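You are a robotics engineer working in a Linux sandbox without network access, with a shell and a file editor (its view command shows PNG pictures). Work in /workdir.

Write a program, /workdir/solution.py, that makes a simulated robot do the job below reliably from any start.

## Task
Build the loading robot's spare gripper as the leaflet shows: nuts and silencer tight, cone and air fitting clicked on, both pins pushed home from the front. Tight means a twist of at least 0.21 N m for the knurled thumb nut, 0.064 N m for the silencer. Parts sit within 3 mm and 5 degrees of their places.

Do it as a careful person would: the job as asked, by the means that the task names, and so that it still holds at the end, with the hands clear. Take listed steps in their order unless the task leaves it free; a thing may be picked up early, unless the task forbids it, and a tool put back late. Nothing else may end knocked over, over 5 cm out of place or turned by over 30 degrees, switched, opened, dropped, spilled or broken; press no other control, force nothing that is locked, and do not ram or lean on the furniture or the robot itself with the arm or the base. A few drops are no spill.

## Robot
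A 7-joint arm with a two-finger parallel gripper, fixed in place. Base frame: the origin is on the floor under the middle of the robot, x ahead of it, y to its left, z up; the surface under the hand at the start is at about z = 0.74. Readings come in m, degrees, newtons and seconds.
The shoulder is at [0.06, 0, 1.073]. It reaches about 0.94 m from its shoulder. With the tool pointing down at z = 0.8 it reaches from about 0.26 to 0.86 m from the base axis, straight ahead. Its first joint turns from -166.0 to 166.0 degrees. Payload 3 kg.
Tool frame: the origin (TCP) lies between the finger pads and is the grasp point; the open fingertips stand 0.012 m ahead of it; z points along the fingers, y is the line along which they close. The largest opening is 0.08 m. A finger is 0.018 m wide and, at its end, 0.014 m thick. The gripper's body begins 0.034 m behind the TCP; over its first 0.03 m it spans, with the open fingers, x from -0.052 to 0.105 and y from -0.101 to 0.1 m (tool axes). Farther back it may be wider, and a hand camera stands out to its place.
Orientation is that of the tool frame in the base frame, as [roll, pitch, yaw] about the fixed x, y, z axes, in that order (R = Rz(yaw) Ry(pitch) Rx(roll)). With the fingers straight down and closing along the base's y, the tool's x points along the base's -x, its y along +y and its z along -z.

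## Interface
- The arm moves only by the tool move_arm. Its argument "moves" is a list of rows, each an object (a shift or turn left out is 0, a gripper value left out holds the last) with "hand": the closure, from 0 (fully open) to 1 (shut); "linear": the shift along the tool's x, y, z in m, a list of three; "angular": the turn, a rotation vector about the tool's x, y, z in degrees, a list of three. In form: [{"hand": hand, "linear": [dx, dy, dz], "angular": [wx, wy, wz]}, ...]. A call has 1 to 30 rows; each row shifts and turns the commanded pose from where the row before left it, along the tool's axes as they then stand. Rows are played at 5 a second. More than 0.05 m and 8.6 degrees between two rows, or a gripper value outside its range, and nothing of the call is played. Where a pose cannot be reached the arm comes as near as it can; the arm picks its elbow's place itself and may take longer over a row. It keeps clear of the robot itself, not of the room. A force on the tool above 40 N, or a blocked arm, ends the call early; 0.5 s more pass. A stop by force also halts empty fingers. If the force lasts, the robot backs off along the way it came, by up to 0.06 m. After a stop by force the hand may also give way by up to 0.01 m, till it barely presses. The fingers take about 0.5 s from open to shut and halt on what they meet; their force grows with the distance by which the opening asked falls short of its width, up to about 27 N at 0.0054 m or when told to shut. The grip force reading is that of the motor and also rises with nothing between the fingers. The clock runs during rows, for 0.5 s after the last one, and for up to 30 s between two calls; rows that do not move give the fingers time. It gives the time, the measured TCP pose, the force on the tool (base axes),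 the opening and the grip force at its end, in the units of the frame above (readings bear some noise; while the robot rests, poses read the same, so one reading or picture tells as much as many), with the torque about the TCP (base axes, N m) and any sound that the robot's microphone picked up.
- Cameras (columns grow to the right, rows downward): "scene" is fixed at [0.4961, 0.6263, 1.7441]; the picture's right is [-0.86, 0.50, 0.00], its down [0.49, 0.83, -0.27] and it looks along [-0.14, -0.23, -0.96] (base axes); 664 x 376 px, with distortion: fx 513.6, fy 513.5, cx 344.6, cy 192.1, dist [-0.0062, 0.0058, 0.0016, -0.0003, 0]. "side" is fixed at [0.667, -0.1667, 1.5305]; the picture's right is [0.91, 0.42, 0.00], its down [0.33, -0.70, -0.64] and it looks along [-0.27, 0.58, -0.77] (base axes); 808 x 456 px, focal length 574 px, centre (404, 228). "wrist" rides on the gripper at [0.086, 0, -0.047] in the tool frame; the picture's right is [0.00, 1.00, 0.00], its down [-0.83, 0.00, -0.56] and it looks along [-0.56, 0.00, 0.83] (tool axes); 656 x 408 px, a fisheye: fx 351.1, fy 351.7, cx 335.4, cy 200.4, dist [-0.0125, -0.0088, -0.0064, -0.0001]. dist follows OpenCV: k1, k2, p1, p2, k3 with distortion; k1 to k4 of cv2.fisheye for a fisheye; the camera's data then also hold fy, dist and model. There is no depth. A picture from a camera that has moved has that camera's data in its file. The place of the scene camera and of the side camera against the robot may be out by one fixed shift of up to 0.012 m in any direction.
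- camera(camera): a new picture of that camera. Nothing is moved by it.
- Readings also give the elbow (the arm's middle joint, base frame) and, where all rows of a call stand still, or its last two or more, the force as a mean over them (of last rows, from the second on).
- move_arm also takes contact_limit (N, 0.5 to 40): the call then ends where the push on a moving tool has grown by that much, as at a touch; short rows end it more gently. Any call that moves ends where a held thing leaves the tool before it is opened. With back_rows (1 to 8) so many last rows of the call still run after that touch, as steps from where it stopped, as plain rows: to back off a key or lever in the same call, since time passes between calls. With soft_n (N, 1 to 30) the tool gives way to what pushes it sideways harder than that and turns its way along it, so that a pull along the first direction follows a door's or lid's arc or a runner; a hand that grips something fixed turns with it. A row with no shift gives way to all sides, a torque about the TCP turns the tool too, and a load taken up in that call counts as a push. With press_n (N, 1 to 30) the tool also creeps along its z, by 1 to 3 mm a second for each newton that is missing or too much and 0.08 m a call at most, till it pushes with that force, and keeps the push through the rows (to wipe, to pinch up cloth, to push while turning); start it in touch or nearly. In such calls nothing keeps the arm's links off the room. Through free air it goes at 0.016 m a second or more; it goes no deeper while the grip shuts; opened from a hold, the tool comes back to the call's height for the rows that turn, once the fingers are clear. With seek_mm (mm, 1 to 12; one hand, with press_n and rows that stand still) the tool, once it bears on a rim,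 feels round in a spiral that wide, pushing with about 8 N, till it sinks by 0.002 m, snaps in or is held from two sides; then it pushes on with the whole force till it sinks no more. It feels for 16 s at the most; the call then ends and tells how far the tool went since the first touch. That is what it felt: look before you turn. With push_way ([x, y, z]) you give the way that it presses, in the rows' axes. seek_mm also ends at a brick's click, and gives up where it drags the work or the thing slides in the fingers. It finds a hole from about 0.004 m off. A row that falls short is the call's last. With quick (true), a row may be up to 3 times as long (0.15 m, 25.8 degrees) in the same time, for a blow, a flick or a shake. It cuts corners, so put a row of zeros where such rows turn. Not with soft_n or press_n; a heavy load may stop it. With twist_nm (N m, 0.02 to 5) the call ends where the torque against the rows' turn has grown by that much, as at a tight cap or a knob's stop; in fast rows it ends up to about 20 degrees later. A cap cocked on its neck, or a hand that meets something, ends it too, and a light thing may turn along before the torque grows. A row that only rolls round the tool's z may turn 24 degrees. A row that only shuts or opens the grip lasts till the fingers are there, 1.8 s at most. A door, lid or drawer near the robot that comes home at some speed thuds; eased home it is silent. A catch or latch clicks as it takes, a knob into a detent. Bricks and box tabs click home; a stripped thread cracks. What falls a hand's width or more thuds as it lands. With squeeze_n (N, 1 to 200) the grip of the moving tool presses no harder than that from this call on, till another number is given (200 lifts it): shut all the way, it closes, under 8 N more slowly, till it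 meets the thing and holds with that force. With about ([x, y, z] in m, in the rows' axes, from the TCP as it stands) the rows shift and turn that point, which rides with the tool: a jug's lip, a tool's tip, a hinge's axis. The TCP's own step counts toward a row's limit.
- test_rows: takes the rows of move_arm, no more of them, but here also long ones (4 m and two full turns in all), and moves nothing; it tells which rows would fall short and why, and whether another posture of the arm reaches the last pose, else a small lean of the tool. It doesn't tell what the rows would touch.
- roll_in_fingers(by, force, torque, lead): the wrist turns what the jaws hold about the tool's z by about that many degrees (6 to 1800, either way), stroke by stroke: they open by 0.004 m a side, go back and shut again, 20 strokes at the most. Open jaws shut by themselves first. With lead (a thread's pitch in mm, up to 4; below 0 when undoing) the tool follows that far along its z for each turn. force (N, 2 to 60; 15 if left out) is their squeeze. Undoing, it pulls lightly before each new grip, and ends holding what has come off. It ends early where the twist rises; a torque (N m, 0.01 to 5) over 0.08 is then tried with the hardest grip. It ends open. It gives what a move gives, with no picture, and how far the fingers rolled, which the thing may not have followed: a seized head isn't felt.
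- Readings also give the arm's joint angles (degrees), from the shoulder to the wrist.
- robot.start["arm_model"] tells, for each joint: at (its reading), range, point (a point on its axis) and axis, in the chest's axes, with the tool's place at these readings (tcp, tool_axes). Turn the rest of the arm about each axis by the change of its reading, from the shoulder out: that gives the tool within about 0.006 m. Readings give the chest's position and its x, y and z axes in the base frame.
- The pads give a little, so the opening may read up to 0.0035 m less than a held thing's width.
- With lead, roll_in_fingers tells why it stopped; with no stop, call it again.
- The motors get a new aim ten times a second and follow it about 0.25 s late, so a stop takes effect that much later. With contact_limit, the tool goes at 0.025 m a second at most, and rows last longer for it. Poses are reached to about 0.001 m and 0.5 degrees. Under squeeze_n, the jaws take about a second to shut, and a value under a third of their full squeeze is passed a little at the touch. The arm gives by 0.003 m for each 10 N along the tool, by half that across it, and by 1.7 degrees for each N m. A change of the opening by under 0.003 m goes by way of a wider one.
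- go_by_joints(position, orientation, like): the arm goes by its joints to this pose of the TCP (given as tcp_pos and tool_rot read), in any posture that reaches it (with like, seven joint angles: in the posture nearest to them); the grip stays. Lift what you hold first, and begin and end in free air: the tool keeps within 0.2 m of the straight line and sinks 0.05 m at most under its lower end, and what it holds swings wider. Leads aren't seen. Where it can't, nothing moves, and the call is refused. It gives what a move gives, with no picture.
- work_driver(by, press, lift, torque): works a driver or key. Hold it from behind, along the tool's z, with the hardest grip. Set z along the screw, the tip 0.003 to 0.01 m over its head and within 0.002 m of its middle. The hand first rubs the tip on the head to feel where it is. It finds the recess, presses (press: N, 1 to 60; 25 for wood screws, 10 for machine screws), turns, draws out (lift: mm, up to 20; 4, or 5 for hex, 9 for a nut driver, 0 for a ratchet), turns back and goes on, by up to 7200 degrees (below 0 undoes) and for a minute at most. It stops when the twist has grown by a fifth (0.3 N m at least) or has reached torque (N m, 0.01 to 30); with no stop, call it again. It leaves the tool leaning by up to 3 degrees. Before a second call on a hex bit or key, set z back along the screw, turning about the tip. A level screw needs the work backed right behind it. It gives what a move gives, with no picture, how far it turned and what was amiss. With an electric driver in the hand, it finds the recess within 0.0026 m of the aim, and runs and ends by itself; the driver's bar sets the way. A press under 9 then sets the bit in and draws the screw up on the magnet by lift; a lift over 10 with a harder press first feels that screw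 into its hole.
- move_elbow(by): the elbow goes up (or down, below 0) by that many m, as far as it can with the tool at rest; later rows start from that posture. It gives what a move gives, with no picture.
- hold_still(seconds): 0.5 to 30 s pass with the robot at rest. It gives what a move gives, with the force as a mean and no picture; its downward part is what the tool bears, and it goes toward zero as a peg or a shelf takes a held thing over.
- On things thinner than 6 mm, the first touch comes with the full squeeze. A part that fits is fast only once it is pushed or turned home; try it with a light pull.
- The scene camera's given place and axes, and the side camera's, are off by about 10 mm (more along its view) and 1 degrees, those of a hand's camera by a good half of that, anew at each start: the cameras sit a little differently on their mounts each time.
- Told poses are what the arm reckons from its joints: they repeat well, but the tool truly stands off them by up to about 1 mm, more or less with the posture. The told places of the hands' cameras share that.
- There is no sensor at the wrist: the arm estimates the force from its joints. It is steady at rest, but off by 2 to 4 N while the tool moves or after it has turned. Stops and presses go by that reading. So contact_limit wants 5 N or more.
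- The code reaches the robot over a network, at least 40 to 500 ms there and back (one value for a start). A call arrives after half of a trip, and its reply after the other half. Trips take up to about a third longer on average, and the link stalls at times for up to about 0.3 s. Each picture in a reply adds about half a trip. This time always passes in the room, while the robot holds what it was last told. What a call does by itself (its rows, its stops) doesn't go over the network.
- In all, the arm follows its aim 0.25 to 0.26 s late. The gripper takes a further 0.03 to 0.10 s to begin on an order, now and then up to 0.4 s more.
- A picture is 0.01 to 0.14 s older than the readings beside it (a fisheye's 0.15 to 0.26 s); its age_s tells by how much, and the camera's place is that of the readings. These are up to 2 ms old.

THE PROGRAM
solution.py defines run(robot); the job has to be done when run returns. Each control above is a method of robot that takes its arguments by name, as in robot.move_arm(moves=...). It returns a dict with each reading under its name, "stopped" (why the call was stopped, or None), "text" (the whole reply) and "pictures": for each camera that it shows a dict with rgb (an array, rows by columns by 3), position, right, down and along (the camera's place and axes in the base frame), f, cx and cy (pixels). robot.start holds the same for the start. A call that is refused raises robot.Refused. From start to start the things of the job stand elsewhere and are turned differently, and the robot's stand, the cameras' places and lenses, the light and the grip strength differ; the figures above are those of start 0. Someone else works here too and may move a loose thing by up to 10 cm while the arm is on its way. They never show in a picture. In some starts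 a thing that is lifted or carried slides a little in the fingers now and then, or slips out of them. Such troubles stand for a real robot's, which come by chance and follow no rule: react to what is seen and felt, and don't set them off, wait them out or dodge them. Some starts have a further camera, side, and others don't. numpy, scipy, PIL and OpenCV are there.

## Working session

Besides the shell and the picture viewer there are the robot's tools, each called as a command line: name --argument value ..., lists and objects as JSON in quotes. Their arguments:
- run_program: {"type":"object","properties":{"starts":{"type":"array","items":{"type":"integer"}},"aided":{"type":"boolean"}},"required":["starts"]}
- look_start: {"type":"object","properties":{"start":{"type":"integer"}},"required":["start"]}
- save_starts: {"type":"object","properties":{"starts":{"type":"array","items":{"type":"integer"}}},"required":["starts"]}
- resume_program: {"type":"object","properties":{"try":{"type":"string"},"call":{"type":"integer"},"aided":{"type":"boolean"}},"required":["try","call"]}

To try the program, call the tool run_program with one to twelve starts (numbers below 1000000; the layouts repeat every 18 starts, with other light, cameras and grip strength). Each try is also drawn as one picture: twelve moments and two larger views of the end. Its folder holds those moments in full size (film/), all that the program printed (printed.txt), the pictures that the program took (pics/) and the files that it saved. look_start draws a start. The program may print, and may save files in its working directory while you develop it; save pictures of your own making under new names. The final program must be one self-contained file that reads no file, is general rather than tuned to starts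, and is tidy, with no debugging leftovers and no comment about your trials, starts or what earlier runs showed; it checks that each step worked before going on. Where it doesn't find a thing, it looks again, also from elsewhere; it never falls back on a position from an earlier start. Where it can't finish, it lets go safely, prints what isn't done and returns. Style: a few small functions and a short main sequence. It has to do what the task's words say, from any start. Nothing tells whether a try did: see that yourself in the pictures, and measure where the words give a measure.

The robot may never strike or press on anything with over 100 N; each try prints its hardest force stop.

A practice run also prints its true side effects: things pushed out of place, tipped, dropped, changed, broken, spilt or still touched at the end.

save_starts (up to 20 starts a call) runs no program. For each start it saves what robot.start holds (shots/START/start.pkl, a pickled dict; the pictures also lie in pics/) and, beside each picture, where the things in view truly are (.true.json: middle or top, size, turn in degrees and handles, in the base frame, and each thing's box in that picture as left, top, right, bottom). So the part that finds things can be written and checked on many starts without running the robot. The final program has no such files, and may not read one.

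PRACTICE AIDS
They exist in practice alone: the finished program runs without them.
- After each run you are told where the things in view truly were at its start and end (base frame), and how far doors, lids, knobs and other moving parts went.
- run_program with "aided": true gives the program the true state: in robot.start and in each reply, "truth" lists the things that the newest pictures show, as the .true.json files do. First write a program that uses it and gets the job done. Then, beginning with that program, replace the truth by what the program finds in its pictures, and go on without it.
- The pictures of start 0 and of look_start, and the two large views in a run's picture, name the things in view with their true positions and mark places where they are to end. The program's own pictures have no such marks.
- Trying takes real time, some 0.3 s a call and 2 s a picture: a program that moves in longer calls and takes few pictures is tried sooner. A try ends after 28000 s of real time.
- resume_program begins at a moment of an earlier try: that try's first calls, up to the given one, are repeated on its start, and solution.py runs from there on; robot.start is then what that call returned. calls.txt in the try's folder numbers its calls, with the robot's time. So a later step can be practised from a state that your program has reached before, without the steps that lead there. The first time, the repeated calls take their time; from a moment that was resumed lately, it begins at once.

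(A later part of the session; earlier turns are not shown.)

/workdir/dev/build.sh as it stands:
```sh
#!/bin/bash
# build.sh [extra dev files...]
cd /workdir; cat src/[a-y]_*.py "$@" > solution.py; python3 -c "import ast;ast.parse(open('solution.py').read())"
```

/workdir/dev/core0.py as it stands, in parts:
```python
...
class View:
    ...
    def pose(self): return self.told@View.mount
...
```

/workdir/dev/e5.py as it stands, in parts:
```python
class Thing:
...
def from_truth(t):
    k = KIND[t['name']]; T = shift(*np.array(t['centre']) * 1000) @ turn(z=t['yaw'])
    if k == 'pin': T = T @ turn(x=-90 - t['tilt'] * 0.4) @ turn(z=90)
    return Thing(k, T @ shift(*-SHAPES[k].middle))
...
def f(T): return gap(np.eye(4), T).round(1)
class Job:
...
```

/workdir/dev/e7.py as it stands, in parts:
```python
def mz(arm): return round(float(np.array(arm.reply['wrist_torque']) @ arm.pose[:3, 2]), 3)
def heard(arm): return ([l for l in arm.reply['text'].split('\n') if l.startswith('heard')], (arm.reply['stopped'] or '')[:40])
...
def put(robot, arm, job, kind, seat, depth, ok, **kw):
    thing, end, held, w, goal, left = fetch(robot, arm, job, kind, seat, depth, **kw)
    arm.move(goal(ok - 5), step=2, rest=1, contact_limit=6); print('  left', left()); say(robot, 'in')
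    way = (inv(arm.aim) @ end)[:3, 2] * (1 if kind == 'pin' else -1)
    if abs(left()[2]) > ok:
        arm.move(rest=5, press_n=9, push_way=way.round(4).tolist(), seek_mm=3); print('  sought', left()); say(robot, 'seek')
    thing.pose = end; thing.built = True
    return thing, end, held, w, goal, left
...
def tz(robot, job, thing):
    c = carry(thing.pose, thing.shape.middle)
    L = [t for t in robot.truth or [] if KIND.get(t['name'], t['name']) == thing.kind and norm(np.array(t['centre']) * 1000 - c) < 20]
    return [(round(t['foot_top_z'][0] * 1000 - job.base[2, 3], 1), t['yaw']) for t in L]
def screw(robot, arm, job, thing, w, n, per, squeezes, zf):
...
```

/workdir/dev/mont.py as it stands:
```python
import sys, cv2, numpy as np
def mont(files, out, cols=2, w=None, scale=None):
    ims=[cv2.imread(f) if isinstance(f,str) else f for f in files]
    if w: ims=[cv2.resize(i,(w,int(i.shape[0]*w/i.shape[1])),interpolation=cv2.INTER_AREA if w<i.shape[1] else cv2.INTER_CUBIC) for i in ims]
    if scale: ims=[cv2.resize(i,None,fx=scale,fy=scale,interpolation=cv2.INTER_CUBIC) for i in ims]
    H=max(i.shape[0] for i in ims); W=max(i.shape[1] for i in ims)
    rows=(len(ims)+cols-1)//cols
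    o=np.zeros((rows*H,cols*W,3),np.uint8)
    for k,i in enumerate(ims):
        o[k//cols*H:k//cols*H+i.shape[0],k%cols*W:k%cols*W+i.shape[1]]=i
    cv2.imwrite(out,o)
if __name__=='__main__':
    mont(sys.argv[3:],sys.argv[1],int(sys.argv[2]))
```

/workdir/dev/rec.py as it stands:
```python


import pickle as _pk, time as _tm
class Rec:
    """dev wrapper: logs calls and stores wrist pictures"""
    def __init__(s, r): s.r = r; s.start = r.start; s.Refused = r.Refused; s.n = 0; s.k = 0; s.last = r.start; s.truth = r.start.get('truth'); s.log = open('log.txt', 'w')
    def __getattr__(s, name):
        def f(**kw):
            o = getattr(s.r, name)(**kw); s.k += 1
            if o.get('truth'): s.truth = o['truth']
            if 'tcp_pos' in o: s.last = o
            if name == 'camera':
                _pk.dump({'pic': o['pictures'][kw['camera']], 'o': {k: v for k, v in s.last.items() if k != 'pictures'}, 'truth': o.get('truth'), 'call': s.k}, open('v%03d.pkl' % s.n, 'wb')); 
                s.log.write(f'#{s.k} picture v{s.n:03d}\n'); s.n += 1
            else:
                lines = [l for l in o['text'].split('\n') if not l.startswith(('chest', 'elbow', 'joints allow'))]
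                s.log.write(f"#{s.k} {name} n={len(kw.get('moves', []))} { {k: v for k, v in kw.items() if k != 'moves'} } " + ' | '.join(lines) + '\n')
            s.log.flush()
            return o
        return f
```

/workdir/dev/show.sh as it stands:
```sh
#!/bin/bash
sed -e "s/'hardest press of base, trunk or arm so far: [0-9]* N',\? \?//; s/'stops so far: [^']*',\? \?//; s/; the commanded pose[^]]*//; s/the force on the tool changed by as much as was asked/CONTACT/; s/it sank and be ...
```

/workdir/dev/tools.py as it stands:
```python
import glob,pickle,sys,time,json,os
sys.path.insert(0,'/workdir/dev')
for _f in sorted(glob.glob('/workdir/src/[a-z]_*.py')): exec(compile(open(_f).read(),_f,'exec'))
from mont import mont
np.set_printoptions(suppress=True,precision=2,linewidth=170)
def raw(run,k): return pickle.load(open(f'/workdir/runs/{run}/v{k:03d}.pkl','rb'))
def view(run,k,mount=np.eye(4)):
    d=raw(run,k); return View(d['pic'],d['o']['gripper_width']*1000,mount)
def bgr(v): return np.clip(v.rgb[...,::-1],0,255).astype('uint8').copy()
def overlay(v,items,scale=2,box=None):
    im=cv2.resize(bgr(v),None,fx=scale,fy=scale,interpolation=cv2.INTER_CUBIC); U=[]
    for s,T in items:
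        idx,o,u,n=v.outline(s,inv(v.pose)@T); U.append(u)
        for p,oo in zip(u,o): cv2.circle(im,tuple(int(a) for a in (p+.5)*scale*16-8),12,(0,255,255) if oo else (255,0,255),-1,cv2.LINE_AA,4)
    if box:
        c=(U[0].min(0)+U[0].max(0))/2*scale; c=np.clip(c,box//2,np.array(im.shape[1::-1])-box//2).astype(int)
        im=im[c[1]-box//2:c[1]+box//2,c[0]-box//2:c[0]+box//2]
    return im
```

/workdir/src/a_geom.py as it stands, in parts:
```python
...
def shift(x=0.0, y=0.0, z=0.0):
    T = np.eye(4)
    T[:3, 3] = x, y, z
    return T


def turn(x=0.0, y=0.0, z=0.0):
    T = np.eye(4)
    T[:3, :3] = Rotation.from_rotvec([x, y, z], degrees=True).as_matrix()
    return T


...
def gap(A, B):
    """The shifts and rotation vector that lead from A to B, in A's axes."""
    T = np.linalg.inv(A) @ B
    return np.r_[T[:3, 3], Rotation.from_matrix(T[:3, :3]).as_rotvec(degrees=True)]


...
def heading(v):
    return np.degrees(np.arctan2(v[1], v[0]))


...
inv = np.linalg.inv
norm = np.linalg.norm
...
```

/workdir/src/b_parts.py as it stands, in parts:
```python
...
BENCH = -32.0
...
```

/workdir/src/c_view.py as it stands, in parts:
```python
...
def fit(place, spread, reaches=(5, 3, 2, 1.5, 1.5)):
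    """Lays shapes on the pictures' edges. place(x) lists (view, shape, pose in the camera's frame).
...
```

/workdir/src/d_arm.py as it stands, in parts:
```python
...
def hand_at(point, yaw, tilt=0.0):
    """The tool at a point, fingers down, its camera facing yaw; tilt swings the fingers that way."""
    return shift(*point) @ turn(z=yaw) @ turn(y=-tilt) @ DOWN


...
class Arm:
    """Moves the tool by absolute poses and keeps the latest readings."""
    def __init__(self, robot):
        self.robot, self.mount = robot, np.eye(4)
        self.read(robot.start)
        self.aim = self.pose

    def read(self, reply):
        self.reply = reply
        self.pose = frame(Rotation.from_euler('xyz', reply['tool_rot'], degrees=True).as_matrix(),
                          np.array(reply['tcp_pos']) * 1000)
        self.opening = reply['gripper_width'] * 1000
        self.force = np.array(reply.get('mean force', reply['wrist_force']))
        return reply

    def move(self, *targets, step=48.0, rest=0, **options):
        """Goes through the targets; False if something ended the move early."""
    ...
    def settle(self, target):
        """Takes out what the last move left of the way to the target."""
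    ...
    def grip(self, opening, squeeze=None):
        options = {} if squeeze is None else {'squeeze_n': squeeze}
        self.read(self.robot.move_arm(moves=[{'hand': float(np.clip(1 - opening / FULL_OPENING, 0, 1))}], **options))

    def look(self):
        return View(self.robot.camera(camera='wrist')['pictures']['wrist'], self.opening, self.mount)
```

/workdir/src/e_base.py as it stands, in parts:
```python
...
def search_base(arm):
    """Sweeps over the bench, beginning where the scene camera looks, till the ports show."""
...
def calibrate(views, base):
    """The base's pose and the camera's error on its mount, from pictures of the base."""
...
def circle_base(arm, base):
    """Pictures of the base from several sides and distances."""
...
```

```bash
cd /workdir; dev/show.sh runs/007_start5/printed.txt | sed 's/np.float64//g' | head -42; grep -n "passed its limit" runs/007_start*/log.txt | cut -c1-420 | sed 's/joint angles[^|]*|//'
```

```text
[449.8 490.8 771.4  -0.   -0.  -45.2] [ 2.1  4.3 -7.5 -0.  -0.2 -0.2]
head #12
  refine [-0.16 -0.48 -0.18 -0.   -0.   -0.28] 0.87
   gripped #20 t 25.4 w 0.0439 F [-1.8, -0.5, 0.9] []
  in hand [-0.15  0.5   1.43  0.64 -1.78  0.63] 0.39
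   truth [ -0.6  -0.5 114.6]  tilt 4 yaw -180 mine [  0.2  -0.8 114.7]
  over [ 0.5 -0.1 27.3]
  left [ 0.7  0.1 -0.1]
   in #25 t 33.8 w 0.0439 F [0.6, -1.2, -2.6] ["stopped in row 16: CONTACT]
   truth [-1.3  0.3 85.6]  tilt 0 yaw -180 mine [ 0.   0.  85.3]
nut #30
  refine [ 0.65 -1.13 -0.02 -0.   -0.    0.  ] 0.61
   gripped #38 t 47.6 w 0.0285 F [0.2, 0.7, -0.8] []
  in hand [-1.83  0.27  1.04  0.12 -0.34 -0.  ] 0.86
   truth [-81.2  -0.7 110.6]  tilt 0 yaw 115 mine [-81.3  -1.9 108.6]
  over [-0.2 -0.1 13.5]
  left [-0.1 -0.1  9.1]
   in #43 t 54.8 w 0.0285 F [0.4, -0.2, 0.3] ["stopped in row 5: CONTACT]
  sought [-0.3  0.4  5.8]
   seek #44 t 61.1 w 0.0285 F [2.5, 0.7, -0.4] ['went: [-0.001, -0.0003, -0.0029]', 'stopped in row 5: SANK]
  start [((88.6), 64.0)] noise [-0.141, -0.141, -0.161, -0.172, -0.152]
  pull 0.0 4.8 [-1.3 -1.6 -1.1]
  k 0 sq 8 g 21.6 w 27.8 open -0.216 back -0.121 F [-3.5 -1.9  2.9] [((88.6), -126.0)] t 86.5
  k 1 sq 8 g 6.8 w 28.1 open -0.035 back -0.132 F [-2.6 -3.3  2.1] [((87.6), 83.0)] t 107.5
  k 2 sq 8 g 6.3 w 28.1 open -0.176 back -0.12 F [-2.9 -4.8  2.3] [((87.6), -66.0)] t 128.3
  k 3 sq 8 g 6.9 w 28.1 open -0.045 back -0.078 F [-2.6 -3.1  1.5] [((86.6), 147.0)] t 149.8
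  k 4 sq 8 g 6.7 w 28.1 open -0.098 back -0.161 F [-2.1 -2.6  1.7] [((86.6), -11.0)] t 170.8
  k 5 sq 8 g 6.3 w 28.1 open -0.126 back -0.109 F [-2.8 -3.9  1.6] [((85.6), -160.0)] t 191.2
  k 6 sq 8 g 6.7 w 28.1 open -0.173 back -0.141 F [-0.5 -2.9  1.8] [((85.6), 48.0)] t 211.5
  k 7 sq 8 g 6.4 w 28.1 open -0.077 back -0.023 F [-2.  -2.8  1.2] [((84.6), -101.0)] t 232.4
  k 8 sq 8 g 7.0 w 28.1 open -0.184 back -0.102 F [-3.2 -3.4  1.6] [((84.6), 114.0)] t 253.4
  k 9 sq 8 g 6.4 w 28.1 open 0.006 back -0.19 F [-2.2 -5.2  2. ] [((83.6), -39.0)] t 274.3
  k 10 sq 8 g 6.9 w 28.1 open -0.166 back -0.163 F [-1.5 -3.6  1.5] [((83.6), 173.0)] t 294.9
  k 11 sq 8 g 6.6 w 28.1 open -0.088 back -0.078 F [-2.9 -4.7  2.6] [((82.6), 23.0)] t 315.4
  k 12 sq 8 g 6.8 w 28.1 open -0.054 back -0.12 F [-2.1 -4.3  0.1] [((82.6), -134.0)] t 336.3
  k 13 sq 8 g 8.6 w 28.8 open -0.156 back -0.17 F [ 2.5 -2.2  1. ] [((81.6), 78.0)] t 357.1
  k 14 sq 8 g 8.2 w 28.8 open -0.138 back -0.102 F [ 2.7 -3.7  1.5] [((81.6), 53.0)] t 377.3
  k 15 sq 8 g 8.2 w 28.8 open -0.034 back -0.028 F [ 2.1 -3.2  2. ] [((81.6), 52.0)] t 397.1
  k 16 sq 8 g 6.8 w 28.3 open -0.116 back -0.19 F [ 2.3 -1.8  1.8] [((81.6), 47.0)] t 416.9
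  k 17 sq 8 g 6.9 w 28.3 open -0.078 back -0.159 F [ 1.6 -4.9  2.6] [((81.6), 46.0)] t 437.4
  k 18 sq 12 g 11.2 w 28.3 open -0.117 back -0.13 F [ 5.4 -2.6  1.2] [((81.6), 46.0)] t 457.9
  k 19 sq 16 g 11.6 w 28.1 open 0.061 back -0.172 F [ 0.  -4.8  1.6] [((81.6), 45.0)] t 478.7
runs/007_start11/log.txt:19:#19 move_arm n=2 {} t: 36.9 | tcp_pos: [0.5956, -0.3179, 0.7948] | tool_rot: [178.7, 0.5, 120.3] | wrist_force: [-0.4, 0.8, 1.4] | wrist_torque: [-0.27, -0.18, -0.06] | gripper_width: 0.029 | grip_force: 0.0 |  stops so far: 1, the hardest at 45 N | stopped in row 2: the force on the tool passed its limit at 45 N (the readings are f
runs/007_start11/log.txt:20:#20 move_arm n=2 {} t: 38.3 | tcp_pos: [0.5987, -0.319, 0.7947] | tool_rot: [178.5, 0.8, 120.4] | wrist_force: [0.0, 0.8, 4.0] | wrist_torque: [-0.14, -0.09, 0.05] | gripper_width: 0.029 | grip_force: 0.1 |  stops so far: 2, the hardest at 47 N | stopped in row 2: the force on the tool passed its limit at 47 N (the readings are from
runs/007_start11/log.txt:21:#21 move_arm n=2 {} t: 39.6 | tcp_pos: [0.5996, -0.3199, 0.7945] | tool_rot: [178.0, 1.0, 120.4] | wrist_force: [-1.4, 1.0, 1.3] | wrist_torque: [-0.23, -0.33, 0.17] | gripper_width: 0.029 | grip_force: 0.3 |  stops so far: 3, the hardest at 47 N | stopped in row 2: the force on the tool passed its limit at 47 N (the readings are fr
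runs/007_start5/log.txt:344:#344 move_arm n=1 {'squeeze_n': 200} t: 522.2 | tcp_pos: [0.4763, 0.2496, 0.7633] | tool_rot: [-179.9, 17.9, -134.8] | wrist_force: [-0.3, -0.4, 0.3] | mean force: [0.2, -1.6, 0.1] | wrist_torque: [0.03, -0.02, 0.06] | gripper_width: 0.0324 | grip_force: 1.2 |  stops so far: 1, the hardest at 40 N | stopped in row 1: the force on
```

```bash
cd /workdir; cat > /tmp/t5.py <<'E'
exec(open('dev/tools.py').read())
ims=[bgr(view('007_start11',k)) for k in (6,7)]+[bgr(view('007_start5',k)) for k in (9,10,15,29)]
mont(ims,'/tmp/m.png',2)
E
python3 /tmp/t5.py; ls runs/007_start5/v*.pkl | wc -l
```

```text
40
```

View /tmp/m.png

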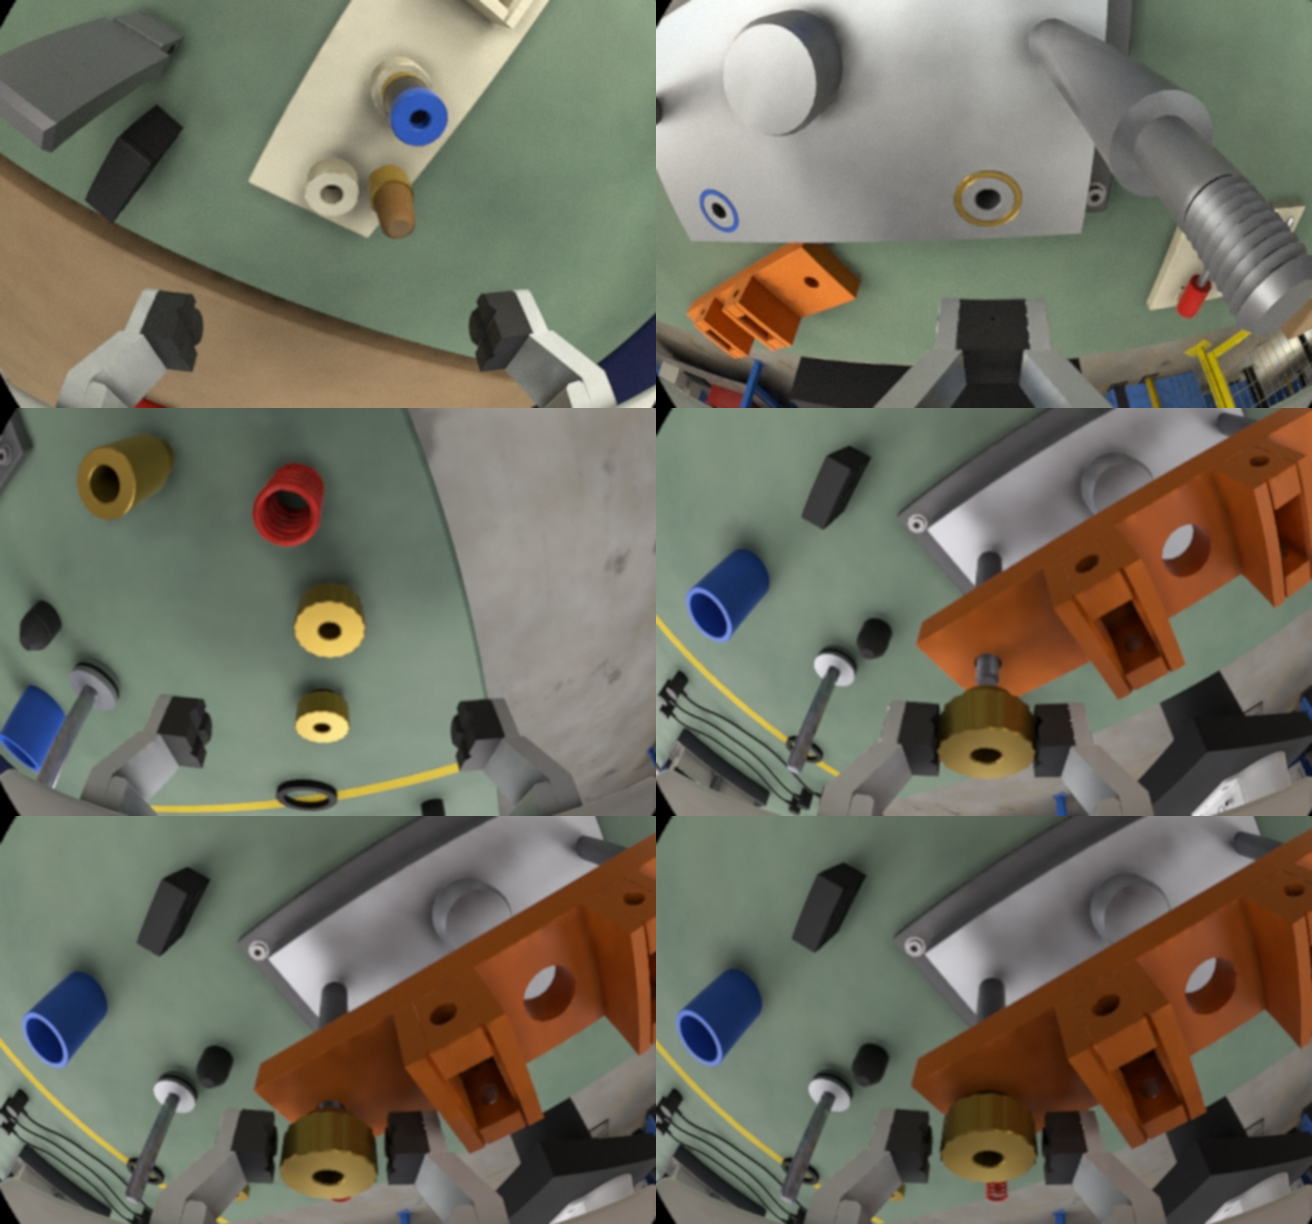

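```bash
cd /workdir; grep "  k " runs/007_start5/printed.txt | sed 's/np.float64//g; s/ F \[[^]]*\]//; s/ t [0-9.]*//' | cut -c1-170; sed -n '236,248p' runs/007_start5/log.txt | cut -c1-330 | sed 's/gripper_width/w/; s/wrist_//g'; sed -n '341,345p' runs/007_start5/log.txt | cut -c1-300
```

```text
  k 0 sq 8 g 21.6 w 27.8 M [-0.112, -0.063, -0.129, -0.099, -0.239, -0.028, -0.016, -0.138] open -0.216 back -0.121 [((88.6), -126.0)]
  k 1 sq 8 g 6.8 w 28.1 M [-0.044, -0.261, -0.25, -0.129, -0.138, -0.08, -0.116, -0.058] open -0.035 back -0.132 [((87.6), 83.0)]
  k 2 sq 8 g 6.3 w 28.1 M [-0.121, -0.092, -0.151, -0.147, -0.147, -0.186, -0.018, -0.128] open -0.176 back -0.12 [((87.6), -66.0)]
  k 3 sq 8 g 6.9 w 28.1 M [-0.13, -0.191, -0.28, -0.099, -0.079, -0.117, -0.07, -0.109] open -0.045 back -0.078 [((86.6), 147.0)]
  k 4 sq 8 g 6.7 w 28.1 M [-0.152, -0.151, -0.221, -0.18, -0.198, -0.128, -0.085, -0.207] open -0.098 back -0.161 [((86.6), -11.0)]
  k 5 sq 8 g 6.3 w 28.1 M [-0.284, -0.313, -0.171, -0.249, -0.1, 0.003, -0.107, -0.116] open -0.126 back -0.109 [((85.6), -160.0)]
  k 6 sq 8 g 6.7 w 28.1 M [-0.163, -0.254, -0.212, -0.159, -0.178, -0.196, -0.078, -0.177] open -0.173 back -0.141 [((85.6), 48.0)]
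  k 7 sq 8 g 6.4 w 28.1 M [-0.186, -0.272, -0.161, -0.168, -0.158, -0.107, -0.08, -0.167] open -0.077 back -0.023 [((84.6), -101.0)]
  k 8 sq 8 g 7.0 w 28.1 M [-0.101, -0.242, -0.17, -0.13, -0.179, -0.137, -0.167, -0.147] open -0.184 back -0.102 [((84.6), 114.0)]
  k 9 sq 8 g 6.4 w 28.1 M [-0.033, -0.112, -0.14, -0.177, -0.197, -0.11, -0.199, -0.087] open 0.006 back -0.19 [((83.6), -39.0)]
  k 10 sq 8 g 6.9 w 28.1 M [-0.225, -0.151, -0.249, -0.158, -0.197, -0.096, -0.146, -0.228] open -0.166 back -0.163 [((83.6), 173.0)]
  k 11 sq 8 g 6.6 w 28.1 M [-0.062, -0.162, -0.22, -0.1, -0.157, -0.085, -0.23, -0.138] open -0.088 back -0.078 [((82.6), 23.0)]
  k 12 sq 8 g 6.8 w 28.1 M [-0.145, -0.192, -0.152, -0.17, -0.075, -0.226, -0.026, -0.105] open -0.054 back -0.12 [((82.6), -134.0)]
  k 13 sq 8 g 8.6 w 28.8 M [-0.183, -0.181, -0.109, -0.098, -0.089, -0.136, -0.126, -0.028] open -0.156 back -0.17 [((81.6), 78.0)]
  k 14 sq 8 g 8.2 w 28.8 M [-0.231, -0.231, -0.202, -0.138, -0.206, -0.045, -0.087, -0.048] open -0.138 back -0.102 [((81.6), 53.0)]
  k 15 sq 8 g 8.2 w 28.8 M [-0.072, -0.042, -0.109, -0.12, -0.081, -0.109, -0.097, -0.165] open -0.034 back -0.028 [((81.6), 52.0)]
  k 16 sq 8 g 6.8 w 28.3 M [-0.219, -0.433, -0.314, -0.14, 0.001, -0.204, -0.099, -0.182] open -0.116 back -0.19 [((81.6), 47.0)]
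  k 17 sq 8 g 6.9 w 28.3 M [-0.26, -0.221, -0.081, -0.029, -0.114, -0.124, -0.127, -0.208] open -0.078 back -0.159 [((81.6), 46.0)]
  k 18 sq 12 g 11.2 w 28.3 M [-0.291, -0.242, -0.223, -0.1, -0.127, -0.107, -0.102, -0.218] open -0.117 back -0.13 [((81.6), 46.0)]
  k 19 sq 16 g 11.6 w 28.1 M [-0.142, -0.244, -0.161, -0.058, -0.21, -0.27, -0.206, -0.12] open 0.061 back -0.172 [((81.6), 45.0)]
#236 move_arm n=4 {} t: 362.3 | tcp_pos: [0.3962, 0.5452, 0.8736] | tool_rot: [-179.0, -0.7, -38.5] | force: [-2.4, -9.6, 0.6] | torque: [-0.12, 0.16, 0.23] | w: 0.0288 | grip_force: 7.6 | joint angles: [39.5, 31.7, 20.4, 107.1, -16.8, 43.1, -72.2]
#237 move_arm n=4 {} t: 363.6 | tcp_pos: [0.3939, 0.5459, 0.8723] | tool_rot: [-178.9, -0.2, -62.5] | force: [-6.2, -8.1, -0.5] | torque: [-0.11, 0.03, 0.2] | w: 0.029 | grip_force: 8.6 | joint angles: [43.4, 31.1, 16.4, 107.4, -13.5, 42.5, -50.1]
#238 move_arm n=4 {} t: 365.0 | tcp_pos: [0.393, 0.5479, 0.8724] | tool_rot: [-179.0, 0.4, -86.3] | force: [-7.1, -4.3, -0.9] | torque: [0.09, 0.05, 0.14] | w: 0.0288 | grip_force: 9.0 | joint angles: [47.2, 30.7, 12.5, 107.3, -10.4, 42.1, -28.2]
#239 move_arm n=4 {} t: 366.4 | tcp_pos: [0.3938, 0.5489, 0.8728] | tool_rot: [-179.3, 0.9, -110.3] | force: [-6.4, -2.2, 0.0] | torque: [0.19, 0.11, 0.21] | w: 0.0283 | grip_force: 6.5 | joint angles: [50.9, 30.5, 8.4, 107.1, -7.2, 41.9, -6.3]
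#240 move_arm n=4 {} t: 367.8 | tcp_pos: [0.3949, 0.5494, 0.8736] | tool_rot: [-179.9, 1.3, -134.4] | force: [-3.2, 2.0, 1.1] | torque: [0.13, 0.17, 0.05] | w: 0.0283 | grip_force: 7.2 | joint angles: [54.6, 30.2, 4.4, 107.1, -3.9, 41.5, 15.7]
#241 move_arm n=4 {} t: 369.1 | tcp_pos: [0.3961, 0.5491, 0.8737] | tool_rot: [180.0, 1.3, -158.5] | force: [-2.7, 1.4, 0.7] | torque: [0.2, -0.1, 0.09] | w: 0.0288 | grip_force: 8.7 | joint angles: [60.2, 30.2, -1.7, 106.9, 0.1, 41.8, 37.2]
#242 move_arm n=4 {} t: 370.5 | tcp_pos: [0.398, 0.5474, 0.8739] | tool_rot: [179.5, 1.3, 177.5] | force: [2.7, -3.7, 1.5] | torque: [0.08, -0.01, 0.05] | w: 0.0288 | grip_force: 8.2 | joint angles: [63.9, 30.3, -5.8, 107.0, 3.0, 41.9, 59.2]
#243 move_arm n=1 {} t: 371.7 | tcp_pos: [0.3976, 0.5477, 0.8742] | tool_rot: [179.1, 1.6, 177.4] | force: [1.0, -0.9, 1.8] | mean force: [1.38, -1.46, 1.52] | torque: [0.13, -0.14, 0.14] | w: 0.035 | grip_force: 0.1 | joint angles: [64.0, 30.1, -5.8, 107.4, 3.0, 41.1, 59.3]
#244 move_arm n=25 {} t: 377.3 | tcp_pos: [0.3975, 0.5477, 0.8742] | tool_rot: [-179.6, -1.5, 9.6] | force: [0.4, -0.7, -1.7] | torque: [0.02, -0.2, 0.1] | w: 0.035 | grip_force: 0.1 | joint angles: [31.8, 33.9, 28.9, 106.4, -23.9, 44.3, -115.9]
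#245 picture v026
#246 move_arm n=1 {'squeeze_n': 8} t: 378.6 | tcp_pos: [0.3972, 0.5483, 0.8745] | tool_rot: [-179.6, -1.5, 9.6] | force: [0.1, -0.4, -1.6] | mean force: [0.23, -0.09, -1.63] | torque: [0.02, -0.05, 0.16] | w: 0.0281 | grip_force: 6.3 | joint angles: [31.9, 34.0, 28.9, 106.3, -23.9, 44.4, -115.9]
#247 move_arm n=2 {} t: 379.6 | tcp_pos: [0.3972, 0.5483, 0.8745] | tool_rot: [-179.6, -1.5, 9.6] | force: [0.0, -0.6, -1.7] | mean force: [0.14, -0.56, -1.61] | torque: [0.02, -0.08, 0.11] | w: 0.0281 | grip_force: 6.6 | joint angles: [31.9, 33.9, 28.9, 106.3, -23.9, 44.4, -115.8]
#248 move_arm n=4 {} t: 380.9 | tcp_pos: [0.3979, 0.5464, 0.874] | tool_rot: [-179.3, -1.0, -14.6] | force: [-0.1, -6.4, -0.4] | torque: [-0.09, -0.05, 0.07] | w: 0.0285 | grip_force: 7.4 | joint angles: [35.3, 32.9, 25.0, 106.5, -20.3, 43.9, -94.0]
#341 move_arm n=1 {} t: 518.6 | tcp_pos: [0.4551, 0.2286, 0.8537] | tool_rot: [180.0, 17.9, -134.7] | wrist_force: [1.2, 0.1, -0.5] | mean force: [1.15, 0.02, -0.5] | wrist_torque: [0.04, -0.11, 0.05] | gripper_width: 0.0276 | grip_force: 0.2 | joint angles: [35.5, 9.2, 2.2, 151.5, 51.6, 2.5, -58.9]
#342 move_arm n=2 {} t: 519.6 | tcp_pos: [0.4703, 0.2445, 0.7875] | tool_rot: [-179.9, 18.0, -134.7] | wrist_force: [1.3, 1.9, 0.2] | wrist_torque: [-0.15, 0.05, -0.02] | gripper_width: 0.0276 | grip_force: 0.0 | joint angles: [22.2, 25.8, 18.5, 138.5, 79.7, -5.8, -88.1]
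#343 move_arm n=6 {'contact_limit': 8} t: 521.4 | tcp_pos: [0.4756, 0.2505, 0.7631] | tool_rot: [-180.0, 17.9, -134.7] | wrist_force: [0.0, -0.5, -0.6] | wrist_torque: [0.03, -0.04, 0.08] | gripper_width: 0.0276 | grip_force: 0.1 | joint angles: [21.5, 32.0, 19.4, 130.3, 99.3, -7.6, -109.3]
#344 move_arm n=1 {'squeeze_n': 200} t: 522.2 | tcp_pos: [0.4763, 0.2496, 0.7633] | tool_rot: [-179.9, 17.9, -134.8] | wrist_force: [-0.3, -0.4, 0.3] | mean force: [0.2, -1.6, 0.1] | wrist_torque: [0.03, -0.02, 0.06] | gripper_width: 0.0324 | grip_force: 1.2 | joint angles: [21.4, 32.1, 19.4, 130.2,
#345 move_arm n=2 {} t: 523.7 | tcp_pos: [0.4763, 0.2496, 0.7633] | tool_rot: [-179.9, 17.9, -134.8] | wrist_force: [0.1, -0.1, -0.1] | mean force: [0.12, -0.19, -0.03] | wrist_torque: [0.0, -0.02, 0.0] | gripper_width: 0.0184 | grip_force: 2.0 | joint angles: [21.4, 32.1, 19.4, 130.3, 99.2, -7.6, -
```

```bash
cd /workdir; python3 - <<'E'
s=open('src/d_arm.py').read()
s=s.replace("""            self.aim = self.pose
            self.move(target, rest=1)
""","""            self.aim = self.pose
            if not self.move(target, rest=1, contact_limit=7):
                break
""")
open('src/d_arm.py','w').write(s)
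E
cat > dev/e8.py <<'E'

def mavg(arm, n=4):
    return round(float(np.mean([(arm.move(rest=2), mz(arm))[1] for _ in range(n)])), 3)
def tru(robot, name, p):
    L = [t for t in robot.truth or [] if name in t['name'] and norm(np.array(t['centre']) * 1000 - p) < 40]
    return [(t['foot_top_z'][0], t['yaw']) for t in L]
def clutch(robot, arm, T0, w, name, squeezes, by=45):
    for sq in squeezes:
        arm.move(T0 @ turn(z=-0), rest=1); arm.grip(0, sq); arm.move(rest=4); g0 = arm.reply['grip_force']; m0 = mavg(arm, 2)
        arm.move(*[T0 @ turn(z=a) for a in np.arange(7.5, by + 1, 7.5)], rest=2); h = heard(arm); m1 = mavg(arm); g1 = arm.reply['grip_force']; F = arm.force.round(1); wd = arm.opening
        arm.grip(w + 6); m2 = mavg(arm); arm.move(T0, rest=1); arm.look()
        print('sq', sq, 'g', g0, g1, 'w', round(wd, 1), 'M', m0, m1, m2, 'held', round(m2 - m1, 3), F, h, tru(robot, name, T0[:3, 3]), flush=True)
def steps(robot, arm, T0, w, name, n):
    arm.move(T0, rest=1); arm.grip(0, 200); arm.move(rest=4); print('m0', mavg(arm, 2))
    for a in np.arange(1, n + 1) * 4:
        arm.move(T0 @ turn(z=a), rest=2); h = heard(arm); m = mavg(arm, 2); arm.look()
        print(a, round(gap(T0, arm.pose)[5], 1), m, h, arm.reply['grip_force'], round(arm.opening, 1), tru(robot, name, T0[:3, 3]), flush=True)
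    arm.grip(w + 6); print('open', mavg(arm))
def run(robot):
    robot = Rec(robot); arm = Arm(robot)
    if robot.start['t'] > 100:
        T0 = hand_at((393.3 + 1.5, 547.5 + 0.8, 873), heading(-arm.pose[:3, 0]) - 40)
        arm.move(T0, rest=1)
        clutch(robot, arm, T0, 28.8, 'nut', (5, 5, 8, 8, 12, 12, 16, 16, 20, 20, 25, 25))
        steps(robot, arm, T0, 28.8, 'nut', 16)
        clutch(robot, arm, T0, 28.8, 'nut', (200, 200, 200), 90)
        return
    job = Job(); TT = robot.truth
    base = search_base(arm); views = circle_base(arm, base)
    job.base, arm.mount = calibrate(views, base); print(f(job.base), f(arm.mount))
    job.things = [from_truth(t) for t in TT] + [Thing('silencer', job.base @ shift(350, 75, -25)), Thing('stand', job.base @ shift(265, 75, BENCH)), Thing('rack', job.base @ shift(220, -128, BENCH))]
    thing, end, held, w, goal, left = put(robot, arm, job, 'silencer', shift(60, -54, -8.8), 9, 8.3, yaw=-92)
    arm.move(arm.aim @ turn(z=32), arm.aim @ turn(z=64), rest=1, press_n=5); print(left(), heard(arm))
    z0 = arm.pose[2, 3]; f0 = arm.force[2]; arm.move(shift(z=3) @ arm.aim, rest=3); print('  pull', round(arm.pose[2, 3] - z0, 2), round(f0, 1), arm.force.round(1)); arm.move(shift(z=-3) @ arm.aim, rest=1)
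    arm.grip(23); T0 = job.base @ hand_at((60, -54, 20), -92); arm.move(T0, rest=1); arm.settle(T0)
    r = lambda a: {'angular': [0, 0, a]}
    stroke = [{'hand': 1}] + [r(21.5)] * 3 + [{}, {'hand': 1 - 23 / 80}] + [r(-21.5)] * 3 + [{}]
    z = 7.5
    for k in range(16):
        arm.read(robot.move_arm(moves=stroke * 3, squeeze_n=6)); v = arm.look()
        x, share = fit(lambda x: [(v, thing.shape, inv(v.pose) @ end @ shift(x[0], x[1], z + x[2]))], [.3, .3, 3]); dz = x[2]; z += dz
        print(k, round(z, 2), round(share, 2), x.round(1), heard(arm), robot.last['t'], tru(robot, 'silencer', T0[:3, 3]), flush=True)
        if k > 3 and abs(dz) < 0.12 and z < 2: break
    clutch(robot, arm, T0, 17, 'silencer', (5, 8, 8, 12, 12, 16, 16, 20, 20, 25, 25), 60)
    steps(robot, arm, T0, 17, 'silencer', 15)
    clutch(robot, arm, T0, 17, 'silencer', (200, 200, 200), 60)
E
dev/build.sh dev/rec.py dev/e5.py dev/e7.py dev/e8.py; sed -n '229,234p' runs/007_start5/log.txt | cut -c1-150
```

```text
#229 move_arm n=4 {} t: 350.5 | tcp_pos: [0.3976, 0.5476, 0.8734] | tool_rot: [179.6, 1.3, 177.4] | wrist_force: [2.5, -2.2, 1.0] | wrist_torque: [0.0
#230 move_arm n=1 {} t: 351.5 | tcp_pos: [0.3975, 0.5482, 0.8739] | tool_rot: [179.2, 1.6, 177.5] | wrist_force: [1.1, -0.8, 0.9] | mean force: [1.66,
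#231 move_arm n=25 {} t: 357.1 | tcp_pos: [0.3972, 0.5486, 0.8741] | tool_rot: [-179.7, -1.3, 9.3] | wrist_force: [0.1, -0.6, -0.7] | wrist_torque: [0
#232 picture v025
#233 move_arm n=1 {'squeeze_n': 8} t: 358.5 | tcp_pos: [0.3973, 0.5484, 0.8741] | tool_rot: [-179.7, -1.3, 9.3] | wrist_force: [-0.2, -0.4, -1.2] | me
#234 move_arm n=2 {} t: 359.5 | tcp_pos: [0.3973, 0.5484, 0.8741] | tool_rot: [-179.7, -1.3, 9.2] | wrist_force: [-0.3, -0.4, -1.0] | mean force: [-0.
```

```bash
cd /workdir; sed -i 's/(393.3 + 1.5, 547.5 + 0.8, 873)/(393.4, 547.6, 873)/; s/        arm.move(T0, rest=1)\n        clutch/XX/' dev/e8.py; python3 - <<'E'
s=open('/workdir/dev/e8.py').read()
s=s.replace("        arm.move(T0, rest=1)\n        clutch(robot, arm, T0, 28.8, 'nut', (5, 5,","        arm.grip(40); arm.move(T0, rest=1); arm.grip(35)\n        clutch(robot, arm, T0, 28.8, 'nut', (5, 5,")
open('/workdir/dev/e8.py','w').write(s)
E
dev/build.sh dev/rec.py dev/e5.py dev/e7.py dev/e8.py
```

```text
(no output)
```

run_program --starts '[1,17]' --aided true

```text
start 1: the program ran to its end; ended at 580 s after 377 calls; force stops 0; side effects: none; picture: runs/008_start1/film.png
truly, at the start (base frame, m): seal collar middle [0.714, 0.063, 0.744], turned 9.0 degrees; cylinder barrel middle [0.612, -0.156, 0.769], turned -158.0 degrees; piston middle [0.775, -0.081, 0.796], turned -87.0 degrees; return spring middle [0.369, -0.255, 0.756], turned 178.0 degrees; gripper head middle [0.384, -0.151, 0.758], turned -129.0 degrees; rod bush middle [0.662, -0.202, 0.759], turned -90.0 degrees; gripper jaw middle [0.488, -0.512, 0.782], turned -12.0 degrees; lock pin middle [0.269, -0.353, 0.756], turned -135.0 degrees; jaw pad middle [0.518, -0.462, 0.757], turned 150.0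 degrees; gripper jaw middle [0.149, -0.387, 0.782], turned -80.0 degrees; lock pin middle [0.227, -0.395, 0.756], turned -135.0 degrees; jaw pad middle [0.426, -0.62, 0.757], turned 175.0 degrees; drive cone middle [0.722, -0.148, 0.754], turned -144.0 degrees; knurled thumb nut middle [0.546, -0.08, 0.75], turned -112.0 degrees; knurled thumb nut middle [0.619, -0.033, 0.75], turned -127.0 degrees; air fitting middle [0.332, -0.573, 0.765], turned -135.0 degrees
truly, at the end (base frame, m): seal collar middle [0.714, 0.063, 0.744], turned 9.0 degrees; cylinder barrel middle [0.612, -0.156, 0.769], turned -158.0 degrees; piston middle [0.775, -0.081, 0.796], turned -87.0 degrees; return spring middle [0.343, -0.262, 0.75], turned 65.0 degrees; gripper head middle [0.384, -0.151, 0.758], turned -129.0 degrees; rod bush middle [0.662, -0.202, 0.759], turned -90.0 degrees; gripper jaw middle [0.488, -0.512, 0.782], turned -12.0 degrees; lock pin middle [0.269, -0.353, 0.756], turned -135.0 degrees; jaw pad middle [0.518, -0.462, 0.757], turned 150.0 degrees; gripper jaw middle [0.149, -0.387, 0.782], turned -80.0 degrees; lock pin middle [0.227, -0.395, 0.756], turned -135.0 degrees; jaw pad middle [0.426, -0.62, 0.757], turned 175.0 degrees; drive cone middle [0.722, -0.148, 0.754], turned -144.0 degrees; knurled thumb nut middle [0.546, -0.08, 0.75], turned -112.0 degrees; knurled thumb nut middle [0.619, -0.033, 0.75], turned -127.0 degrees; air fitting middle [0.332, -0.573, 0.765], turned -135.0 degrees
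  7.5] ([], '')
  pull 2.1 2.7 [-1.   2.4  0.2]
0 8.31 0.36 [-0.   0.1  0.8] ([], '') 68.5 []
1 8.46 0.4 [ 0.1 -0.1  0.1] ([], '') 79.6 []
2 8.42 0.3 [-0.   0.1 -0. ] ([], '') 90.6 []
3 8.09 0.36 [-0.1  0.  -0.3] ([], '') 101.6 []
4 7.95 0.33 [-0.1  0.1 -0.1] ([], '') 112.8 []
5 8.32 0.35 [-0.2  0.2  0.4] ([], '') 123.8 []
6 8.14 0.32 [ 0.   0.  -0.2] ([], '') 135.6 []
7 8.28 0.38 [-0.   0.   0.1] ([], '') 147.1 []
8 8.3 0.37 [-0.1  0.1  0. ] ([], '') 158.2 []
9 8.27 0.39 [ 0. -0. -0.] ([], '') 169.3 []
10 8.38 0.31 [-0.   0.   0.1] ([], '') 180.8 []
11 8.34 0.37 [ 0.1 -0.  -0. ] ([], '') 192.1 []
12 8.35 0.36 [ 0. -0.  0.] ([], '') 203.5 []
13 8.64 0.38 [-0.1  0.   0.3] ([], '') 214.6 []
14 8.59 0.37 [ 0.1 -0.1 -0. ] ([], '') 226.1 []
15 9.51 0.4 [ 0.1 -0.1  0.9] ([], '') 237.5 []
sq 5 g 26.1 26.5 w 0.0 M -0.05 0.113 0.103 held -0.01 [-1.   2.1 -0.6] ([], '') []
sq 8 g 25.6 26.2 w 0.0 M 0.16 -0.025 0.012 held 0.037 [-0.5  2.1 -0.4] ([], '') []
sq 8 g 26.2 26.0 w 0.0 M 0.07 0.028 0.045 held 0.017 [-0.4  2.7  1.6] ([], '') []
sq 12 g 8.3 8.8 w 0.0 M 0.215 0.025 -0.077 held -0.102 [ 0.3  2.2 -0.2] ([], '') []
sq 12 g 8.7 8.5 w 0.0 M 0.05 0.083 0.04 held -0.043 [-0.2  1.6  0.1] ([], '') []
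sq 16 g 8.7 8.4 w 0.0 M -0.001 -0.117 -0.174 held -0.057 [-0.3  2.2 -0.4] ([], '') []
sq 16 g 10.5 11.0 w 0.0 M -0.11 0.005 -0.06 held -0.065 [-0.2  1.8 -0.2] ([], '') []
sq 20 g 8.5 8.9 w 0.0 M 0.109 -0.008 -0.06 held -0.052 [ 0.5  4.2 -0.4] ([], '') []
sq 20 g 8.4 8.9 w 0.0 M -0.02 0.04 0.025 held -0.015 [ 0.3  1.4 -0.6] ([], '') []
sq 25 g 0.0 0.1 w 0.0 M 0.1 0.061 0.066 held 0.005 [-0.6  2.4  0.9] ([], '') []
sq 25 g 35.1 34.3 w 0.0 M 0.105 -0.044 -0.052 held -0.008 [ 0.6  1.7 -0.6] ([], '') []
m0 0.14
4 4.3 0.07 ([], '') 34.8 0.0 []
8 8.1 0.025 ([], '') 34.6 0.0 []
12 12.2 0.03 ([], '') 35.1 0.0 []
16 16.1 -0.115 ([], '') 35.1 0.0 []
20 20.1 0.021 ([], '') 34.7 0.0 []
24 24.2 -0.16 ([], '') 34.8 0.0 []
28 28.1 -0.045 ([], '') 34.9 0.0 []
32 32.1 0.16 ([], '') 35.2 0.0 []
36 36.2 -0.085 ([], '') 35.0 0.0 []
40 40.1 0.02 ([], '') 34.2 0.0 []
44 44.2 0.065 ([], '') 34.6 0.0 []
48 48.3 -0.235 ([], '') 34.8 0.0 []
52 52.1 0.045 ([], '') 35.2 0.0 []
56 56.1 0.095 ([], '') 35.2 0.0 []
60 59.8 -0.015 ([], '') 34.9 0.0 []
open 0.06
sq 200 g 34.8 34.1 w 0.0 M 0.149 0.098 0.1 held 0.002 [-0.1  1.6  1. ] ([], '') []
sq 200 g 34.5 34.8 w 0.0 M -0.005 0.058 -0.044 held -0.102 [0.5 2.5 0.4] ([], '') []
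sq 200 g 34.9 35.2 w 0.0 M 0.05 0.041 0.039 held -0.002 [0.9 2.3 0.6] ([], '') []

start 17: the program ran to its end; ended at 627 s after 373 calls; force stops 0; side effects: none; picture: runs/008_start17/film.png
truly, at the start (base frame, m): seal collar middle [0.407, 0.582, 0.744], turned -69.0 degrees; cylinder barrel middle [0.242, 0.493, 0.769], turned 110.0 degrees; piston middle [0.205, 0.432, 0.796], turned 121.0 degrees; return spring middle [0.556, 0.222, 0.756], turned 129.0 degrees; gripper head middle [0.319, 0.273, 0.758], turned -43.0 degrees; rod bush middle [0.355, 0.664, 0.759], turned 9.0 degrees; gripper jaw middle [0.562, 0.055, 0.782], turned 120.0 degrees; lock pin middle [0.459, 0.163, 0.756], turned -45.0 degrees; jaw pad middle [0.698, 0.308, 0.757], turned -69.0 degrees; gripper jaw middle [0.445, 0.491, 0.782], turned -12.0 degrees; lock pin middle [0.502, 0.121, 0.756], turned -45.0 degrees; jaw pad middle [0.251, 0.269, 0.757], turned 48.0 degrees; drive cone middle [0.237, 0.64, 0.754], turned 129.0 degrees; knurled thumb nut middle [0.13, 0.421, 0.75], turned -30.0 degrees; knurled thumb nut middle [0.112, 0.557, 0.75], turned -44.0 degrees; air fitting middle [0.679, 0.226, 0.765], turned -45.0 degrees
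truly, at the end (base frame, m): seal collar middle [0.407, 0.582, 0.744], turned -69.0 degrees; cylinder barrel middle [0.242, 0.493, 0.769], turned 110.0 degrees; piston middle [0.205, 0.432, 0.796], turned 121.0 degrees; return spring middle [0.556, 0.222, 0.756], turned 129.0 degrees; gripper head middle [0.319, 0.273, 0.758], turned -43.0 degrees; rod bush middle [0.355, 0.664, 0.759], turned 9.0 degrees; gripper jaw middle [0.562, 0.055, 0.782], turned 120.0 degrees; lock pin middle [0.459, 0.163, 0.756], turned -45.0 degrees; jaw pad middle [0.698, 0.308, 0.757], turned -69.0 degrees; gripper jaw middle [0.445, 0.491, 0.782], turned -12.0 degrees; lock pin middle [0.502, 0.121, 0.756], turned -45.0 degrees; jaw pad middle [0.251, 0.269, 0.757], turned 48.0 degrees; drive cone middle [0.237, 0.64, 0.754], turned 129.0 degrees; knurled thumb nut middle [0.13, 0.421, 0.75], turned -30.0 degrees; knurled thumb nut middle [0.112, 0.557, 0.75], turned -44.0 degrees; air fitting middle [0.679, 0.226, 0.765], turned -45.0 degrees
 -1.6] ([], '') 69.7 []
1 5.56 0.28 [-0.2  0.2 -0.4] ([], '') 79.2 []
2 5.18 0.26 [ 0.   0.  -0.4] ([], '') 89.0 []
3 4.37 0.34 [ 0.1  0.  -0.8] ([], '') 98.5 []
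4 3.81 0.28 [-0.1  0.1 -0.6] ([], '') 108.5 []
5 4.02 0.26 [0.  0.  0.2] ([], '') 119.4 []
6 3.72 0.31 [ 0.1 -0.  -0.3] ([], '') 128.8 []
7 3.45 0.31 [ 0.2 -0.1 -0.3] ([], '') 139.5 []
8 3.51 0.35 [0.  0.1 0.1] ([], '') 149.7 []
9 3.42 0.29 [-0.1  0.2 -0.1] ([], '') 159.4 []
10 2.81 0.37 [ 0.1 -0.1 -0.6] ([], '') 169.5 []
11 2.99 0.37 [ 0.3 -0.1  0.2] ([], '') 180.1 []
12 1.08 0.37 [-0.   0.  -1.9] ([], '') 191.0 []
13 0.02 0.76 [-0.1  0.  -1.1] ([], '') 200.4 []
14 -0.18 0.73 [-0.2  0.  -0.2] ([], '') 211.6 []
15 -0.11 0.79 [-0.1  0.   0.1] ([], '') 222.4 []
sq 5 g 3.3 3.2 w 17.0 M 0.04 0.014 0.037 held 0.023 [ 1.1  1.1 -1.3] ([], '') []
sq 8 g 7.6 7.1 w 16.8 M -0.254 -0.071 0.014 held 0.085 [-1.9  2.1 -0.7] ([], '') []
sq 8 g 7.2 7.3 w 16.8 M -0.19 -0.198 -0.167 held 0.031 [ 0.6 -0.8 -1.2] ([], '') []
sq 12 g 11.1 10.8 w 16.7 M -0.145 0.058 0.026 held -0.032 [ 0.1  1.4 -2. ] ([], '') []
sq 12 g 11.2 10.7 w 16.7 M -0.079 0.046 -0.028 held -0.074 [ 2.5 -0.6  0.2] ([], '') []
sq 16 g 14.5 14.3 w 16.5 M -0.09 -0.119 -0.137 held -0.018 [ 0.2  0.4 -1.9] ([], '') []
sq 16 g 13.8 14.3 w 16.5 M -0.176 0.111 0.123 held 0.012 [ 0.2  0.7 -1. ] ([], '') []
sq 20 g 17.1 17.6 w 16.3 M 0.067 -0.111 0.042 held 0.153 [-1.5  0.8 -0.8] ([], '') []
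sq 20 g 16.5 17.3 w 16.3 M -0.157 0.128 0.066 held -0.062 [-0.2  0.1 -1.1] ([], '') []
sq 25 g 22.3 22.6 w 16.3 M -0.07 -0.139 -0.186 held -0.047 [ 0.5 -0.5 -0.7] ([], '') []
sq 25 g 21.7 22.3 w 16.3 M -0.026 -0.048 0.103 held 0.151 [0.1 0.2 0.5] ([], '') []
m0 -0.14
4 3.8 -0.12 ([], '') 29.7 16.0 []
8 7.9 -0.169 ([], '') 29.8 16.2 []
12 11.9 -0.094 ([], '') 29.8 16.2 []
16 15.7 -0.334 ([], '') 29.7 16.2 []
20 19.8 -0.26 ([], '') 29.7 16.0 []
24 24.0 -0.154 ([], '') 30.4 16.0 []
28 27.7 -0.05 ([], '') 30.0 16.0 []
32 31.9 0.025 ([], '') 29.9 16.2 []
36 35.8 -0.269 ([], '') 29.9 16.2 []
40 39.9 -0.289 ([], '') 30.4 16.0 []
44 43.9 0.064 ([], '') 29.9 16.0 []
48 48.0 -0.22 ([], '') 29.9 16.0 []
52 51.7 -0.06 ([], '') 29.9 16.2 []
56 55.7 -0.229 ([], '') 30.2 16.2 []
60 59.8 -0.239 ([], '') 29.7 16.2 []
open -0.207
sq 200 g 30.2 29.7 w 16.2 M 0.041 -0.103 -0.08 held 0.023 [ 2.  -0.7 -0.2] ([], '') []
sq 200 g 30.2 29.8 w 16.2 M -0.114 -0.167 0.046 held 0.213 [-0.6  1.4 -0.9] ([], '') []
sq 200 g 30.1 29.7 w 16.2 M -0.005 -0.181 -0.164 held 0.017 [ 0.2  2.2 -1.4] ([], '') []
```

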